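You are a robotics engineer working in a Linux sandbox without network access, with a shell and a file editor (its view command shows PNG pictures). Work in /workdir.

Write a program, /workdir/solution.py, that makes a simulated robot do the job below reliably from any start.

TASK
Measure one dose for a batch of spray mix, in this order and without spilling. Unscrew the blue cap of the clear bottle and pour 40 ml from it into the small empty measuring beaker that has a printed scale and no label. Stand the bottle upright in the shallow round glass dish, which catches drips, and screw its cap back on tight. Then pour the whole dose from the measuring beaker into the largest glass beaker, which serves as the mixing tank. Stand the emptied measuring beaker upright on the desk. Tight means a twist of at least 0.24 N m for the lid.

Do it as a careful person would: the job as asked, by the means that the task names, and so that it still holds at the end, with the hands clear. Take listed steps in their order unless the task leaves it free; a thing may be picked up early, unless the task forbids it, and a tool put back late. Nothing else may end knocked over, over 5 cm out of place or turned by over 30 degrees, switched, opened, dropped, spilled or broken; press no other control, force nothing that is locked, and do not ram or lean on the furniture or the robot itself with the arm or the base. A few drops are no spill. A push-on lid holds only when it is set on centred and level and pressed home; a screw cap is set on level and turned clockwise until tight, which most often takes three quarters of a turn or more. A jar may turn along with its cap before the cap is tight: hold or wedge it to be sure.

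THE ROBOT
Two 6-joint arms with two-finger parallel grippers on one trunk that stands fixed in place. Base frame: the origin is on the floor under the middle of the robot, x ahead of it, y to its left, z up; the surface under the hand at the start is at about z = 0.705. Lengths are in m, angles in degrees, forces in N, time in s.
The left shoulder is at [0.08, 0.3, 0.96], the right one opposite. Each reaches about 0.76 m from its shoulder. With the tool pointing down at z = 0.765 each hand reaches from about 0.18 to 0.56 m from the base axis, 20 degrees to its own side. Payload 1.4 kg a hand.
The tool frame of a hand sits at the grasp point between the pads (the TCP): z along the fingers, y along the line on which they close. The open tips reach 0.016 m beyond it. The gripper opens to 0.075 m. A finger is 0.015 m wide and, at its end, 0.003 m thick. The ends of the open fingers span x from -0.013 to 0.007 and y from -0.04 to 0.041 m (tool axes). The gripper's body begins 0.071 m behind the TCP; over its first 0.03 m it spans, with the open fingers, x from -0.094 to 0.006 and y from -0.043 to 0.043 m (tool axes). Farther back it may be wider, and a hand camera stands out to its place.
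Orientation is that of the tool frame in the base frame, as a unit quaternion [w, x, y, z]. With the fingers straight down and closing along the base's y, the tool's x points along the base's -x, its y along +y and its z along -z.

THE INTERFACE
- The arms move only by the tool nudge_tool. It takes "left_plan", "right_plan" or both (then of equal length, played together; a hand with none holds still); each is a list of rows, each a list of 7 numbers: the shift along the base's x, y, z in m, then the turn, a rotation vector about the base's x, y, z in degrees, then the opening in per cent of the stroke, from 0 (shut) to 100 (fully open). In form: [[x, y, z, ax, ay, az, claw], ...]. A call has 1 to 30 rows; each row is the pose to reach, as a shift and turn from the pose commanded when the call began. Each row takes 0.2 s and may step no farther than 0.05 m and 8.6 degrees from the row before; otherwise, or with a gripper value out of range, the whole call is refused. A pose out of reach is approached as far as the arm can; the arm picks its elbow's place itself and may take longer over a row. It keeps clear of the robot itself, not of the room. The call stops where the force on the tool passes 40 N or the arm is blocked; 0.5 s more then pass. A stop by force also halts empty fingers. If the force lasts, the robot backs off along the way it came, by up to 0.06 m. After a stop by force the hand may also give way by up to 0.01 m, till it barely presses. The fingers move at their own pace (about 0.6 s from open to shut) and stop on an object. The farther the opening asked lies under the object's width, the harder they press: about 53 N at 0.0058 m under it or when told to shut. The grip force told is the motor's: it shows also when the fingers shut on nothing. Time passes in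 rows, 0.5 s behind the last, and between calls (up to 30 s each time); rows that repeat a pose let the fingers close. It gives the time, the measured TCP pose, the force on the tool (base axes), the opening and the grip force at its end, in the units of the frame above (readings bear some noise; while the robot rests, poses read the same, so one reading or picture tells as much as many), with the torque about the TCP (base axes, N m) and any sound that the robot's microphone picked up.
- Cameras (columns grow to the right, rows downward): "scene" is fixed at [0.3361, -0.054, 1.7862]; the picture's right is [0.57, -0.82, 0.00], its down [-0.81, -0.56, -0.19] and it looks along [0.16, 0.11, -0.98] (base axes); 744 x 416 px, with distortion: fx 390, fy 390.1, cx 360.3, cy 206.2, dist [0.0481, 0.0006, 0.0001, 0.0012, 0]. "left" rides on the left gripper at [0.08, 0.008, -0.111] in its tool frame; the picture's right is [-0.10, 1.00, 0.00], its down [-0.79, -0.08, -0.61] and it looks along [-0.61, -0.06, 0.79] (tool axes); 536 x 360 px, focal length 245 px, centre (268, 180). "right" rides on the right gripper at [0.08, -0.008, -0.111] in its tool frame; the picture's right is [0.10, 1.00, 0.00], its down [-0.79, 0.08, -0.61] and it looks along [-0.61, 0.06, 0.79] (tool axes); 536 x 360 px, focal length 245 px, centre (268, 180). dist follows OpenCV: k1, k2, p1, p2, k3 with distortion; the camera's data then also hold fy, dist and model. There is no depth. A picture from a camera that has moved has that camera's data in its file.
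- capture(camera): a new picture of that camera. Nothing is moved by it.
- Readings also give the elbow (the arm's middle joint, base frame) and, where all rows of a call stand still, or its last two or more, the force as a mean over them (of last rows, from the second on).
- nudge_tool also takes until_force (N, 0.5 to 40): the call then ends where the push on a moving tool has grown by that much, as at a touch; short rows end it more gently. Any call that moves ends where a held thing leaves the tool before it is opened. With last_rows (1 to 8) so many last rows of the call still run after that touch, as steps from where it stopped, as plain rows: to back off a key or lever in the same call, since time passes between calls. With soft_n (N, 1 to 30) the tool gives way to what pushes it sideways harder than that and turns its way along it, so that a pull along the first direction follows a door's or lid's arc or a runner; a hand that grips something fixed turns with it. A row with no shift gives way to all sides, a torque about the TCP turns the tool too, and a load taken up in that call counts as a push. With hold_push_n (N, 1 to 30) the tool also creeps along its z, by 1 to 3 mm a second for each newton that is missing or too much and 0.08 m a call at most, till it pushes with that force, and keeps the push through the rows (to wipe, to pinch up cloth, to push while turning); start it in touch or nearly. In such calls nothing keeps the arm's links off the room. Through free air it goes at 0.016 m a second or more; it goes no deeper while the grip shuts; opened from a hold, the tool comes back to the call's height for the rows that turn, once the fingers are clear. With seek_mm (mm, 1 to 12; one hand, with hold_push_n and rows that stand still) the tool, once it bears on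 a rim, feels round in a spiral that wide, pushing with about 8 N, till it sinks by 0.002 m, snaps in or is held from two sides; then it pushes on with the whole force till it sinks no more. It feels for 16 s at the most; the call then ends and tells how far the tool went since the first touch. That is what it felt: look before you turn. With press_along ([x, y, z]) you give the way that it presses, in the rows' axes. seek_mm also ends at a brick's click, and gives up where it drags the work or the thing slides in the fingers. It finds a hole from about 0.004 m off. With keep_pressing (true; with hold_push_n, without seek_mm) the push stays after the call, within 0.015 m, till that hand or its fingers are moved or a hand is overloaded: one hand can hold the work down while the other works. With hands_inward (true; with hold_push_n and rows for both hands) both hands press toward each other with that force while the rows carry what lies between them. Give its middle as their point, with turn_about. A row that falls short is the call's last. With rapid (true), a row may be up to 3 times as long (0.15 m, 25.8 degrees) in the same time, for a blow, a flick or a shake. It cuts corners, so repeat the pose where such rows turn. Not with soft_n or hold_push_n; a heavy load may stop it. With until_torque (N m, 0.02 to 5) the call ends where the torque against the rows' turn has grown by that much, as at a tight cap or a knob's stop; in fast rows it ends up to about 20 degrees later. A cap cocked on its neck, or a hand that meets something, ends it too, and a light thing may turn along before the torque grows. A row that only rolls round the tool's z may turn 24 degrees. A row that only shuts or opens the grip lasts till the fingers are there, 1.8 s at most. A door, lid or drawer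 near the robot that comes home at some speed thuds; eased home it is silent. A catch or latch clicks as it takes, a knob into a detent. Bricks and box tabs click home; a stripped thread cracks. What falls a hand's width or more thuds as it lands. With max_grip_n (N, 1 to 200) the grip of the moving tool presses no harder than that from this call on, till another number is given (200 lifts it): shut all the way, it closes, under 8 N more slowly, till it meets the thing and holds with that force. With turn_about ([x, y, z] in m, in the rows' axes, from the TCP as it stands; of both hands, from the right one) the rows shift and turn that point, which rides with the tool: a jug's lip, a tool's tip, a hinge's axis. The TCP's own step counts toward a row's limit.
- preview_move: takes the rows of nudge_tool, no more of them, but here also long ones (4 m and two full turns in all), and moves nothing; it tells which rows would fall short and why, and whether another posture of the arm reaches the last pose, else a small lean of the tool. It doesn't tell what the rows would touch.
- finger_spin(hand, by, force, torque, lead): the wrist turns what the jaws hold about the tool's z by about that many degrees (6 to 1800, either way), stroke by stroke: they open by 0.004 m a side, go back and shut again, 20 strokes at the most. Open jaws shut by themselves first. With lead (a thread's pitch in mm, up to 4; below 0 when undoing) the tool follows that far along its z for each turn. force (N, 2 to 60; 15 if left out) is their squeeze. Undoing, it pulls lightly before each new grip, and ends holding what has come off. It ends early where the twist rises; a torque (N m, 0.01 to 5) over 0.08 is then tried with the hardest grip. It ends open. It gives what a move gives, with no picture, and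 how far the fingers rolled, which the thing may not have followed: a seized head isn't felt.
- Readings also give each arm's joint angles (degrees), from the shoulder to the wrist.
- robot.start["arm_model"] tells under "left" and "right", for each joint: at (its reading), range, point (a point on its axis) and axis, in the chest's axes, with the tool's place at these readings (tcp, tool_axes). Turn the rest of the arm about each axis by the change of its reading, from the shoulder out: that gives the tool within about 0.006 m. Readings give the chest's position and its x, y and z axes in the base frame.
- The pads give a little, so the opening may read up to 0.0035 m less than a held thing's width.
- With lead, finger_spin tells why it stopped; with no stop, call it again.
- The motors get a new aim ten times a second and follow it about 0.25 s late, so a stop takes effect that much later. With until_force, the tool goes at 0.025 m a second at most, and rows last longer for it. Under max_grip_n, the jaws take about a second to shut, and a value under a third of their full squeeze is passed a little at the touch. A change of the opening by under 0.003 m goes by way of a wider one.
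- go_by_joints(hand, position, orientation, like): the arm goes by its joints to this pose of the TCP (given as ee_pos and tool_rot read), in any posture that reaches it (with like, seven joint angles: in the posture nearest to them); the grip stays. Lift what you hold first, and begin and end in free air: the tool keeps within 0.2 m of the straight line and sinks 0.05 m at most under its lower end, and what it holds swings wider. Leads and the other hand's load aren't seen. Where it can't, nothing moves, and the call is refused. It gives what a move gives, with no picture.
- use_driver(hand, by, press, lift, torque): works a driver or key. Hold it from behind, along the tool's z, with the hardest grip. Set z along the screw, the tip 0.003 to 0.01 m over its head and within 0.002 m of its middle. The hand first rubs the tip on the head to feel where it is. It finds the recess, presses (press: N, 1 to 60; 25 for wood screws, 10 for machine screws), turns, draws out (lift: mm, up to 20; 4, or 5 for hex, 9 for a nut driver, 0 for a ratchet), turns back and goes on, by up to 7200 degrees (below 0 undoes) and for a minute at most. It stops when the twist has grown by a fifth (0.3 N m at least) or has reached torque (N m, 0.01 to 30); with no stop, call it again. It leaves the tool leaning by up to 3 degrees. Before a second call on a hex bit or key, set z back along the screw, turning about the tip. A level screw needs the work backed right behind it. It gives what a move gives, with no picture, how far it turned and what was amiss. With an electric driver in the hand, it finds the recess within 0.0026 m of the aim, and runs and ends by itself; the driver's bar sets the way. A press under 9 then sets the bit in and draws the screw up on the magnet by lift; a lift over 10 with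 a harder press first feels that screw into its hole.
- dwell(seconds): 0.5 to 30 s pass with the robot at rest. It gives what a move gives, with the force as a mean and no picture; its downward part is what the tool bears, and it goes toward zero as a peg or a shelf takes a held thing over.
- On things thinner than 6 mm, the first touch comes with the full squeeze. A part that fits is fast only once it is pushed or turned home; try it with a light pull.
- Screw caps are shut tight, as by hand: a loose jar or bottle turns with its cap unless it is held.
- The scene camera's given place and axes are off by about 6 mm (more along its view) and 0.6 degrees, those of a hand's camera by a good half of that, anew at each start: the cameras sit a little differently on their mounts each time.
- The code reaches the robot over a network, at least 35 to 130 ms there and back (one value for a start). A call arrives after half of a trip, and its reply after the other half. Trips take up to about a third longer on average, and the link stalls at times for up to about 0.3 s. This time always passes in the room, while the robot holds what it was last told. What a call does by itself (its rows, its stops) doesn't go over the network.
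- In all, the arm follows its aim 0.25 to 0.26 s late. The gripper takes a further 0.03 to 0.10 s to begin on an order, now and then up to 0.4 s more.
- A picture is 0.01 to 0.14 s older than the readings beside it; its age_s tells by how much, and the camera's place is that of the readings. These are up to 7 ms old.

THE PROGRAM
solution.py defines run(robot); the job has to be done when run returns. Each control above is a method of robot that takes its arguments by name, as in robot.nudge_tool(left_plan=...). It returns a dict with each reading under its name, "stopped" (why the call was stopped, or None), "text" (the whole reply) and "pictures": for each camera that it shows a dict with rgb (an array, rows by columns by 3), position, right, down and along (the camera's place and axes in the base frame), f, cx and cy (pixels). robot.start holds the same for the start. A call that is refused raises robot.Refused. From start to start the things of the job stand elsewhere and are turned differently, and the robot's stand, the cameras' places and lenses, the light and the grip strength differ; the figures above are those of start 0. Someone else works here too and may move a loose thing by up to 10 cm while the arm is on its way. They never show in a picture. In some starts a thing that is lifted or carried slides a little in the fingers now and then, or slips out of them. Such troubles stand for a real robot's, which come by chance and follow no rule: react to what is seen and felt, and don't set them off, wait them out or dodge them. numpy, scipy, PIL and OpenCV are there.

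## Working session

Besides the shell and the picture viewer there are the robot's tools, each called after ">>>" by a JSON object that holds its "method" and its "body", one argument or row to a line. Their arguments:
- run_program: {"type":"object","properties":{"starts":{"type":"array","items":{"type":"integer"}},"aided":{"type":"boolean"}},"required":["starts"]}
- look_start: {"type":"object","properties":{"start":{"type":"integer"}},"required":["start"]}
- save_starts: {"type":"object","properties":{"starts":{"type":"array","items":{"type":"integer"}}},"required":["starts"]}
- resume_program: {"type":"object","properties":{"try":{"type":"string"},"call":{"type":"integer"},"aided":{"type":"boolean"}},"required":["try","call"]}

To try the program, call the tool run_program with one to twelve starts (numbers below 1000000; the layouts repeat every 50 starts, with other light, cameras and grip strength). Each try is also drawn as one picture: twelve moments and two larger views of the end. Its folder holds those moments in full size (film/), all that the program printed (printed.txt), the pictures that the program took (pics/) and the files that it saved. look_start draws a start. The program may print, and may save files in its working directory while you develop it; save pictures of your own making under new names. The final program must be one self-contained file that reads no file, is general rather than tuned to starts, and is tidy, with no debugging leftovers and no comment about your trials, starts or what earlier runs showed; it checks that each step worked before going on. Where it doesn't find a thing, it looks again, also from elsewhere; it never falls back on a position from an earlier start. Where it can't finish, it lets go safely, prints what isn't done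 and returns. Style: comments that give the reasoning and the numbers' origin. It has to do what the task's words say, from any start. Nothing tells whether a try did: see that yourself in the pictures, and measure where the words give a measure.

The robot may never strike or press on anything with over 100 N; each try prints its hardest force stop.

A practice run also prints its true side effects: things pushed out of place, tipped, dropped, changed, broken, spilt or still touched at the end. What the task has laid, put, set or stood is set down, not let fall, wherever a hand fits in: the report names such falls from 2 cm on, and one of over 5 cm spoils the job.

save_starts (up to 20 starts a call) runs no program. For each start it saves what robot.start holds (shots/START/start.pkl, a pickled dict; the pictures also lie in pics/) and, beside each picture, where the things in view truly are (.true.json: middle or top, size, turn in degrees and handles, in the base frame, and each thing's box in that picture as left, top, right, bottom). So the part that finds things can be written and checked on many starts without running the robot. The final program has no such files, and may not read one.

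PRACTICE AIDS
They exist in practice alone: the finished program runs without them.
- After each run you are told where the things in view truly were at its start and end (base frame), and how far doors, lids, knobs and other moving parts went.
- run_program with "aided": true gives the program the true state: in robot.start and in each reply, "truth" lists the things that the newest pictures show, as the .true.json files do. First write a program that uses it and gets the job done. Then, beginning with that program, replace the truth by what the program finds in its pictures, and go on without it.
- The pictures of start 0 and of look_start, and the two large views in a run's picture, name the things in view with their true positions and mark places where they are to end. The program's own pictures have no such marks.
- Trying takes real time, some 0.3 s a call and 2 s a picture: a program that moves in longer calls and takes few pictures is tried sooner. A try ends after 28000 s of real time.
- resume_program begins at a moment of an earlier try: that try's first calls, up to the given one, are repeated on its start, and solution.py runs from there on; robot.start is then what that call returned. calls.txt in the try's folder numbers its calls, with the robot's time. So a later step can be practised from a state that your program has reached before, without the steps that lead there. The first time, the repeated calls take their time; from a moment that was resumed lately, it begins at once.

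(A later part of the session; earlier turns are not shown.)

```bash
cd /workdir; grep -n -i "mark\|printed\|scale" dev/*.py src/*.py | grep -v "clean_0\|x_scale\|f_scale\|\.scale(" | cut -c1-200 | head -30; ls runs | sed 's/_start.*//' | sort | uniq -c | tr '\n' ' '; grep -n "class Pour" -A135 solution.py
```

```text
dev/mont.py:2:# usage: mont.py cols scale crop(x0,y0,x1,y1 or -) flip files...
dev/n2.py:14:    mark=crop.copy()
dev/n2.py:17:        for p in pts[::2]: cv2.circle(mark,(int((p[0]+0.5+100-x0)*2.6),int((p[1]+0.5+100-y0)*2.6)),1,col,-1)
dev/n2.py:18:    t=np.vstack([crop[::-1,::-1],mark[::-1,::-1]]).copy(); cv2.putText(t,'%d %s'%(k,n),(3,14),0,0.5,(0,0,255),1); ims.append(t)
dev/r1.py:6:    width = max(3.5, 0.0032 * scale)
dev/r1.py:11:    shifts = grid(int(radius * scale), max(1, int(0.35 * width)))
dev/t10.py:9:def look_at(v,c,size=(240,330),scale=0.00033):
dev/t10.py:12:    px=v.pixels(c+scale*(X[...,None]*r+Y[...,None]*u)).astype(np.float32)
dev/t26.py:51:            print('    marks',c0,[('%.1f'%(10+(k0+g[k0:k0+60].argmax())/10),int(g[k0:k0+60].max())) for k0 in (60,170,280,390)])
dev/u.py:13:def look_at(v,c,size=(240,330),scale=0.00033):
dev/u.py:16:    px=v.pixels(c+scale*(X[...,None]*r+Y[...,None]*u)).astype(np.float32)
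dev/u.py:40:    def raw(s,k,scale=1.0):
dev/u.py:42:        im=cv2.resize(im[::-1,::-1] if k in s.V else im,None,fx=scale,fy=scale,interpolation=cv2.INTER_AREA)
dev/vis0.py:105:    for scale in (3.0, 0.7):
dev/vis3.py:9:    scale = view.f / np.linalg.norm(guess - view.pos)
dev/vis3.py:10:    width = max(3.5, 0.0032 * scale)
dev/vis3.py:14:    n = int(reach * scale)
dev/vis3.py:17:    centre = view.pos + view.rays(view.pixels(guess) + shift)[0] * view.f / scale
src/p2_vision.py:32:    def scale(self, point):
src/p2_vision.py:444:    width = max(3.5, 0.0032 * scale)
src/p2_vision.py:452:    shifts = grid(int(radius * scale), max(1, int(0.35 * width)))
src/p2_vision.py:511:    # The beaker's inside: its depth, and its bore of 47.3 mm. The printed marks do not agree with that bore.
src/p3_motion.py:19:    marks = np.cumsum([0] + [strides(a, b, step, angle) for a, b in zip(path, path[1:])])
src/p3_motion.py:20:    lengths = np.ones(int(np.ceil(marks[-1])) + (marks[-1] > 2))
src/p3_motion.py:23:    for mark in np.cumsum(lengths) * marks[-1] / lengths.sum():
src/p3_motion.py:24:        k = min(np.searchsorted(marks, mark), len(path) - 1)
src/p3_motion.py:25:        poses.append(blend(path[k - 1], path[k], (mark - marks[k - 1]) / (marks[k] - marks[k - 1])))
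      1 002       1 003       1 004       1 005       1 006       1 007       1 008      10 009       4 010       4 011       8 012       8 013       8 014       1 015       1 016       4 017      12 018       4 020      12 021       1 022      12 023       2 024      12 025      12 026       1 027       1 028       6 029      12 030       8 031      12 032 1125:class Pour:
1126-    """The bottle over the measuring beaker, watched by the left hand's camera, which stays where it is."""
1127-    ML_PER_DEGREE = 8.0  # what comes to stand over the lip while the bottle lies about level
1128-    DRY_TILT = 76.0  # the bottle is half full, so it gives nothing until it is nearly level
1129-    WET_TILT = 90.0  # where it waits after a tilt that must have given something, whatever the readings' error
1130-
1131-    def __init__(self, left, right, heading, azimuth, rim, seen, volume):
1132-        self.left, self.right, self.heading, self.azimuth = left, right, heading, azimuth
1133-        self.rim = rim  # where the right arm has it
1134-        self.seen = seen  # where the left camera has it, and its axis
1135-        self.offset = None  # of the bottle's ring, from the right arm's readings to the left camera
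1136-        self.tilt, self.volume = 0.0, volume
1137-
1138-    def pose(self, tilt):
1139-        return bottle_tipped(self.right.held, self.rim, self.heading, self.azimuth, tilt)
1140-
1141-    def tip_to(self, tilt, seconds=0.0):
1142-        """The turn is reckoned from the last command, and the mouth's place is put right only while nothing flows,
1143-        so that a tilt asked for twice is the same twice."""
1144-        right, start = self.right, self.pose(self.tilt)
1145-        lack = start[0] + start[1] @ (right.held.foot + MOUTH_HEIGHT * right.held.axis) - right.held_point(MOUTH_HEIGHT)
1146-        if tilt <= max(self.tilt, self.DRY_TILT) and np.linalg.norm(lack) > 0.002:
1147-            start = start[0] - lack, start[1]
1148-        path = [self.pose(t) for t in np.linspace(self.tilt, tilt, int(abs(tilt - self.tilt) / 8) + 2)[1:]]
1149-        poses, self.tilt = paced([start] + path, 0.02, 6.0), tilt
1150-        right.play(poses + poses[-1:] * max(0, round((seconds - 0.5) / 0.2) - len(poses)), start)
1151-
1152-    def watch(self):
1153-        """The camera sees ring and rim together, which tells where the rim is for the right arm."""
1154-        view, right = self.left.look(), self.right
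1155-        rim, axis = self.seen
1156-        score, foot, axis = Lines(view).refine("beaker", rim - Gauge.RIM_HEIGHT * axis, axis)
1157-        if score < 0.25:
1158-            raise Trouble("the measuring beaker is no longer where it was")
1159-        gauge = Gauge(view, foot + Gauge.RIM_HEIGHT * axis, axis)
1160-        self.seen = gauge.rim, gauge.axis
1161-        ring = right.held_point(RING_HEIGHT)
1162-        near = ring + (gauge.rim - self.rim if self.offset is None else self.offset)
1163-        seen, _ = fit_ring(view, near, 0.035, right.pose[1] @ right.held.axis)
1164-        if seen is not None:
1165-            rim = ring + swing(gauge.axis, UP) @ (gauge.rim - seen)
1166-            self.rim = rim if self.offset is None else (rim + self.rim) / 2
1167-            self.offset = seen - ring
1168-        return gauge, seen is not None
1169-
1170-    def aim(self):
1171-        """Tips the bottle to short of pouring, and on the way brings its mouth over the beaker by sight."""
1172-        self.tip_to(35)
1173-        self.right.settle(self.pose(35), 0.004, 2)
1174-        for tilt in (58, 66, self.DRY_TILT - 6):
1175-            self.tip_to(tilt, 1.0)
1176-            gauge, aimed = self.watch()
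1177-        if not aimed:
1178-            raise Trouble("the left hand's camera does not find the bottle's neck over the beaker")
1179-        return gauge
1180-
1181-    def read(self, gauge):
1182-        """Notes the volume and gives by how much it has grown. The first 6 ml do not cover the beaker's floor."""
1183-        reading = gauge.volume()
1184-        if reading is None and self.volume > 0:
1185-            self.tip_to(self.tilt, 2.0)
1186-            reading = self.watch()[0].volume()
1187-        if reading is None and (self.volume > 0 or self.tilt > self.WET_TILT):
1188-            raise Trouble("the liquid's surface does not show")
1189-        before, self.volume = self.volume, reading or 0.0
1190-        return max(0.0, self.volume - before)
1191-
1192-    def meter(self):
1193-        """Pours in portions, as only a calm surface can be read; each portion tells how far to tip for the next."""
1194-        self.read(self.aim())
1195-        portion, tilt = 0.0, self.DRY_TILT
1196-        while self.volume < DOSE - 1.5:  # a portion comes out up to 3 ml larger than meant
1197-            wanted = min(14.0, 0.7 * (DOSE - self.volume) + 0.3)  # a gentle stream, and never all that is lacking
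1198-            least = min(1.5, 0.45 * wanted)  # a portion that reads smaller may have been misread by that much
1199-            tilt += np.clip((portion + head(wanted) - head(max(portion, least))) / self.ML_PER_DEGREE, -1.5, 2.0)
1200-            if tilt > 108:
1201-                raise Trouble("the bottle gives no more")
1202-            self.tip_to(tilt, 2.0)
1203-            self.tip_to(tilt - 7, 3.0)  # far enough back to stop the stream
1204-            portion = self.read(self.watch()[0])
1205-
1206-# --------------------------------------------------------------------------------------------------- job
1207-
1208-# The right hand holds the bottle's body from the side, its camera above, looking down on neck and desk. The
1209-# wrist can do that only with the fingers turned well to the left of the arm's bearing.
1210-BOTTLE_LEAN, BOTTLE_GRIP_HEIGHT, BOTTLE_OFFSET = 56.0, 0.066, 68.0
1211-BOTTLE_OFFSETS = (68, 64, 61, 58, 75, 52, 85, 45, 95, 35, 110)  # others to choose from where things are in the way
1212-BOTTLE_REACH = 0.585  # from the arm's base; beyond it that grip gives out
1213-# With its camera below, the hand reaches 0.14 farther, but it can neither pour nor leave the cap free.
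1214-LONG_LEAN = 64.0
1215-# The left hand takes the cap from the other side, its camera below and level with the neck. A stroke is as
1216-# long as it can swing beside the right hand's camera, and between strokes it opens by 10 mm a side.
1217-CAP_LEAN, CAP_STROKES, CAP_GRIP_RISE, CAP_CLAW = 45.0, (50.0, 32.0), 0.004, 72.0
1218-CAP_TIP = 12.0  # as it is set on; the hand's own droop takes 2 to 7 degrees off that
1219-CAP_TORQUE = 0.45  # N m, about twice what counts as tight
1220-BEAKER_LEAN, BEAKER_GRIP_HEIGHT = 55.0, 0.046  # under its flare, and with the camera clear of the desk
1221-TANK_HEIGHT = STACKS["tank"][0][1]
1222-CARRY_HEIGHT = 0.035  # clears the dish, sag included, and is no long fall
1223-DISH_FLOOR = 0.004
1224-GOOD_FIT = {"beaker": 0.33, "tank": 0.33, "dish": 0.24}  # a little over what chance matches score in a wide search
1225-SHOVE = 0.13  # someone may have moved a thing by 0.1, and the cameras disagree by the rest
1226-
1227-
1228-def beyond_reach(foot):
1229-    return apart(foot, arm_base("right")) > BOTTLE_REACH
1230-
1231-
1232-def drawn_in(foot):
1233-    """Where a thing is, or else would have to be drawn straight in to, for the right hand's grip on the bottle."""
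1234-    if not beyond_reach(foot):
1235-        return on_desk(foot)
1236-    return on_desk(arm_base("right") + (BOTTLE_REACH - 0.04) * toward(bearing("right", foot)))
1237-
1238-
1239-class Job:
1240-    """The steps. Each can be begun anew from wherever a trouble has left things.
1241-
1242-    A planning step weighs poses by their room in m; the small factors turn lesser wishes into such room.
1243-    """
1244-
1245-    def __init__(self, robot):
1246-        self.robot, self.readings = robot, dict(robot.start)
1247-        self.left, self.right = (Arm(robot, hand, self.readings) for hand in SIDE)
1248-        self.desk = Desk({"left": self.left, "right": self.right})
1249-        self.feet = self.desk.feet
1250-        self.capped, self.in_dish = True, False
1251-        self.scene_error = None  # how far the hands find things from where the scene camera has them
1252-        self.station = None  # where both hands work on the cap: spot, right heading, the left headings of a stroke
1253-        self.cap_reach = 0.66  # how far from its base the left arm is trusted to work on the cap
1254-        self.seat = None  # as the cap came off: the left tool's turn, and the arms' disagreement about the ring
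1255-        self.screwed = 0.0  # how far the cap has been turned since it was set on
1256-        self.dish_home = None  # the bottle's foot and the right heading when it was stood in the dish
1257-        self.dish_origin = None  # where the scene camera saw a dish that had to be drawn nearer
1258-        self.beaker_arm = self.left
1259-        self.beaker_home = None  # the same for the measuring beaker and its hand, and that hand's plumb there
1260-        self.dose = 0.0
```

```bash
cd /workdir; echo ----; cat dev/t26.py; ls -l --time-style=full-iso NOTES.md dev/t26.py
```

```text
----
from t14 import *
exec(open('vis4.py').read())
np.set_printoptions(precision=2,suppress=True,linewidth=200)
def snap(image,px,normal,reach,edge):
    s=np.arange(-reach,reach+.01,0.25)
    g=px[:,None]+s[:,None]*normal[:,None]
    w=0.75 if edge else 2.5
    at=lambda o: map_coordinates(image,[g[...,1]+o*normal[:,1:],g[...,0]+o*normal[:,:1]],order=3,prefilter=False)
    r=at(w)-at(-w) if edge else at(0)-0.5*(at(w)+at(-w))
    k=np.clip(r.argmax(1),1,len(s)-2);i=np.arange(len(px));a,b,c=r[i,k-1],r[i,k],r[i,k+1]
    ok=(b>=a)&(b>=c)&(b>0)
    off=s[k]+0.25*np.clip(0.5*(a-c)/np.minimum(a-2*b+c,-1e-9),-1,1)
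    return px+off[:,None]*normal,b*ok
def circ(v,c,ax,r,n=72):
    px=v.pixels(ring(c,ax,r,n));t=np.roll(px,-1,0)-np.roll(px,1,0);nn=np.c_[t[:,1],-t[:,0]]/np.linalg.norm(t,axis=1,keepdims=True)
    return px,nn*np.sign(((px-px.mean(0))*nn).sum())
def joint(v,top,ax,dep,RR,RI,free=False):
    lg=np.log(v.rgb+12);tint=cv2.GaussianBlur(lg[...,2]-.5*(lg[...,0]+lg[...,1]),(0,0),0.7);red=lg[...,0]
    x=np.r_[top,0,0,dep,RI]
    def cs(x):
        a=from_rotvec([x[3],x[4],0])@UP
        return circ(v,x[:3],a,RR),circ(v,x[:3]-x[5]*a,a,x[6] if free else RI)
    x[3:5]=np.degrees([-ax[1],ax[0]])
    for reach in (2.5,2,1.5,1.5):
        (p1,n1),(p2,n2)=cs(x);t1,w1=snap(tint,p1,n1,reach,False);t2,w2=snap(red,p2,n2,reach,True)
        w1=np.clip(w1/np.percentile(w1,70),0,1);w2=np.clip(w2/np.percentile(w2,70),0,1)
        def res(y):
            (p1,_),(p2,_)=cs(y);return np.r_[((p1-t1)*n1).sum(1)*w1,((p2-t2)*n2).sum(1)*w2,y[3:5]*0.1,(y[6]-RI)*10]
        f=least_squares(res,x,loss='cauchy',f_scale=.4,x_scale=[.001]*3+[1,1,.001,.001]);x=f.x
    return x,np.median(np.abs(f.fun[:72])),np.median(np.abs(f.fun[72:144]))
def level(L,foot,axis,r=0.0245):
    hs=np.arange(0.008,0.05,0.0002)
    sc=np.array([L.score(*outline(L.view,dict(circles=[(r,h,STEP)]),foot,axis)).mean() for h in hs])
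    return hs[sc.argmax()]
if __name__=='__main__':
  ims=[]
  for t in ('p102','p107','p109','p114','p116','p118','p120','p128'):
    v,d=load(glob.glob('../runs/007_start7/%s*.pkl'%t)[0]);L=Lines(v);T=np.array([.45,-.02,DESK])
    s=L.search(SHAPES['small'],[T+[a,b,0] for a in (-.015,0,.015) for b in (-.015,0,.015)],22)[0];ft,ax,sc=L.refine(SHAPES['small'],s[1])
    h=level(L,ft,ax);top=ft+0.0712*ax
    x,e1,e2=joint(v,top,ax,0.0712-h,0.026,0.0243,True);y,_,_=joint(v,top,ax,0.0712-h,0.026,0.0235)
    print(t,'top',(x[:3]-T)*1000,'tilt',x[3:5],'depth %.2f ri %.2f'%(x[5]*1000,x[6]*1000),'res %.2f %.2f'%(e1,e2),'| fixed ri: depth %.2f'%(y[5]*1000),y[3:5])
    if t in('p120','p128','p116'):
        ax=from_rotvec([x[3],x[4],0])@UP
        A,H=np.meshgrid(np.radians(np.linspace(150,200,100)),np.linspace(-0.01,-0.07,600,endpoint=False))
        e1=np.cross([0,1,0],ax);e2=np.cross(ax,e1)
        P=x[:3]+0.025*(np.cos(A)[...,None]*e1+np.sin(A)[...,None]*e2)+H[...,None]*ax
        px=v.pixels(P).astype(np.float32);im=cv2.remap(v.rgb,px[...,0],px[...,1],cv2.INTER_CUBIC)[...,2]
        for c0 in (20,40,60):
            g=im[:,c0:c0+20].mean(1);g=g-cv2.GaussianBlur(g[:,None],(0,0),12)[:,0]
            print('    marks',c0,[('%.1f'%(10+(k0+g[k0:k0+60].argmax())/10),int(g[k0:k0+60].max())) for k0 in (60,170,280,390)])
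-rw-r--r-- 1 agent agent 4291 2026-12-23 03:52:51.983566817 +0000 NOTES.md
-rw-r--r-- 1 agent agent 3230 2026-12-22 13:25:40.972890873 +0000 dev/t26.py
```

```bash
cd /workdir; sed -n 1636,1794p solution.py
```

```text
        left.wait(0.9)
        self.grip_cap(cap, heading)

    def twist(self, angle, end, pace=7.5, **options):
        """Turns the left hand about the upright while its TCP goes to end; tells whether that was stopped."""
        p, R = self.left.pose
        shares = np.linspace(0, 1, int(np.ceil(abs(angle) / pace)) + 1)[1:]
        return self.left.play([(p + share * (end - p), turn(UP, share * angle) @ R) for share in shares], **options)

    def regrip_cap(self, heading):
        """The way back is in two halves, as the hand may sink when its joints come free."""
        left = self.left
        cap, home = left.held_point(0.008), left.pose[0]
        left.open(CAP_CLAW)
        for share in (0.4, 1.0):
            self.twist(share * (heading - left.heading), home, 8.4)
        self.grip_cap(cap, heading)

    def uncap(self):
        """The right hand holds the bottle on the desk, as it would else turn with its cap."""
        right = self.right
        if not self.capped:
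            return
        self.take_bottle()
        self.plan_station()
        spot, heading, (first, last) = self.station
        if apart(spot, right.held_point()) > 0.005 or abs(heading - right.heading) > 6:
            self.carry(right, spot, heading)
            self.put_down(right)
            self.straighten_bottle()
        self.reach_for_cap(first)
        self.unscrew(first, last)

    def unscrew(self, first, last):
        """Every stroke ends where the first began, so that the bottle is not drawn aside little by little."""
        left = self.left
        home = left.pose[0]
        for turned in np.arange(last - first, 720, last - first):
            self.twist(last - first, np.r_[home[:2], left.pose[0][2] + 0.0005])
            # The thread runs for three quarters of a turn or more. From then on a light pull shows if it is free.
            if turned > 295 and self.pull_cap():
                return
            self.regrip_cap(first)
        raise Trouble("the cap does not come off")

    def pull_cap(self):
        """Notes how the cap rests on the neck and lifts it; tells whether it has come off."""
        left = self.left
        view = left.look()
        cap = self.see_cap(view, left.held_point(0.008), 0.015)
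        ring, _ = fit_ring(view, cap - CAP_LOOSE * UP, 0.005, cap=(cap, UP))
        if ring is None or np.linalg.norm(cap - CAP_LOOSE * UP - ring) > 0.004:
            ring = cap - CAP_LOOSE * UP
        (p, R), rest, offset = left.pose, cap - ring, ring - self.right.held_point(RING_HEIGHT)
        left.held = Held("cap", (p, R), cap - 0.008 * UP)
        left.shift(0.03 * UP, 0.008)
        ring, _ = fit_ring(left.look(), ring, 0.02, cap=(left.held_point(0.008), UP))
        if ring is None or (left.held_point(0.008) - ring - rest)[2] < 0.005:
            left.shift(-0.03 * UP, 0.01)
            return False
        self.capped, self.seat = False, (R, offset)
        left.settle((p + 0.03 * UP, R), 0.004, 2)
        left.shift(0.02 * UP - 0.04 * toward(left.heading), 0.025)
        return True

    def seat_cap(self, heading):
        """Sets the cap on the neck; gives how far under the hand its command has got in pressing it on.

        The cap has a millimetre of play, less than the camera errs in range. But a hand that is held up gives way
        at its wrist and slides outward. So the cap lands short with its near edge low, and slides till that hooks.
        """
        left, (level, offset) = self.left, self.seat
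        level = turn(UP, heading - azimuth_of(level[:, 2])) @ level
        R = turn(toward(heading - 90), CAP_TIP) @ level
        ring = self.right.held_point(RING_HEIGHT) + offset

        def off_seat(radius):
            """The cap's height over its seat, and the shift that would bring it onto the neck's axis."""
            nonlocal ring
            view, cap_axis = left.look(), left.pose[1] @ left.held.axis
            cap = cap_from_side(view, left.held_point(0.008), 0.015, cap_axis)
            if cap is None:  # the fingers still have it where it was seen last
                cap = left.held_point(0.008)
            left.held.foot = left.held.foot + (cap - left.held_point(0.008)) @ left.pose[1]
            ring, axis = fit_ring(view, ring, radius, cap=(cap, cap_axis))
            if ring is None:
                raise Trouble("the left hand's camera does not find the bottle's neck")
            along = (cap - ring) @ axis
            return along - CAP_LOOSE, flat(ring + along * axis - cap)
        above = ring + (CAP_LOOSE + 0.045) * UP - R @ (left.held.foot + 0.008 * left.held.axis), R
        self.desk.travel(left, above)
        for short in (0.005, 0.007, 0.007, 0.003):
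            left.settle(above, 0.004, 2)
            left.wait(0.9)
            # Short steps, each aimed anew: joints that keep moving one way have no backlash.
            for _ in range(14):
                height, across = off_seat(0.035)
                across = across - short * toward(heading)
                miss = np.linalg.norm(across)
                # The cap's skirt meets the neck 9 mm above its seat, so it comes down to that within a funnel.
                if miss < (0.004 if height < 0.011 else 0.002) and height < 0.016:
                    break
                funnel = 0.013 + np.clip(1.5 * (miss - 0.002), 0.0, 0.012)
                down = np.clip(height - funnel, -0.012 if funnel > 0.016 else 0.0, 0.008)
                left.play([(left.pose[0] + across * (height > 0.008) - down * UP, R)])
            above, pressed = raised(left.pose, 0.025), 0.0
            while miss < 0.004 and height > 0.005 and pressed < 0.024:  # some 7 N with these soft joints
                pressed += left.press(np.clip(height + 0.002, 0.006, 0.014))
                height, across = off_seat(0.015)
            if height < 0.005 and np.linalg.norm(across) < 0.008:
                pressed += left.press(max(0.002, 0.012 - pressed), level @ R.T)
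                if off_seat(0.015)[0] < 0.005:
                    return pressed
            left.shift(pressed * UP)
        raise Trouble("the cap does not go over the neck")

    def screw_tight(self, first, last, pressed):
        """Tight is where a second grip, too, meets the torque at once."""
        left, right = self.left, self.right
        home, stopped = left.pose[0], False
        for _ in range(int(800 / (last - first))):
            before, stopped_before = left.heading - right.heading, stopped
            pace = 7.5 if self.screwed < 170 else 4.0  # slower where it may get tight, as a stop comes late
            end = np.r_[home[:2], left.pose[0][2] - 0.0015]
            stopped = self.twist(first - last, end, pace, may_stop=True, until_torque=CAP_TORQUE)
            turned = before - (left.heading - right.heading)
            self.screwed += turned
            if stopped and stopped_before and turned < 22:
                return
            if pressed > 0.004 and not stopped:  # the thread has caught; still pressing, the open hand would sink
                left.shift(pressed * UP)
            pressed = 0.0
            self.regrip_cap(last)
        raise Trouble("the cap turns without getting tight")

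    def recap(self):
        """Slides the bottle in its dish to where the left hand reaches it, sets the cap on and screws it tight."""
        left = self.left
        self.take_bottle()
        self.plan_station()
        spot, heading, (first, last) = self.station
        self.slide_dish(spot, heading)
        self.straighten_bottle()
        pressed = 0.0
        if left.held:
            pressed = self.seat_cap(last)
            self.capped, self.screwed = True, 0.0
        else:
            self.reach_for_cap(last)
        self.screw_tight(first, last, pressed)
        if self.screwed < 200:  # the thread is longer than that
            self.regrip_cap(first)
            self.unscrew(first, last)
            raise Trouble("the cap jammed on the neck and was taken off again")
        left.open()
        self.withdraw(left, "bottle")

    # ------------------------------------------------------------------------------------------ the dish
```

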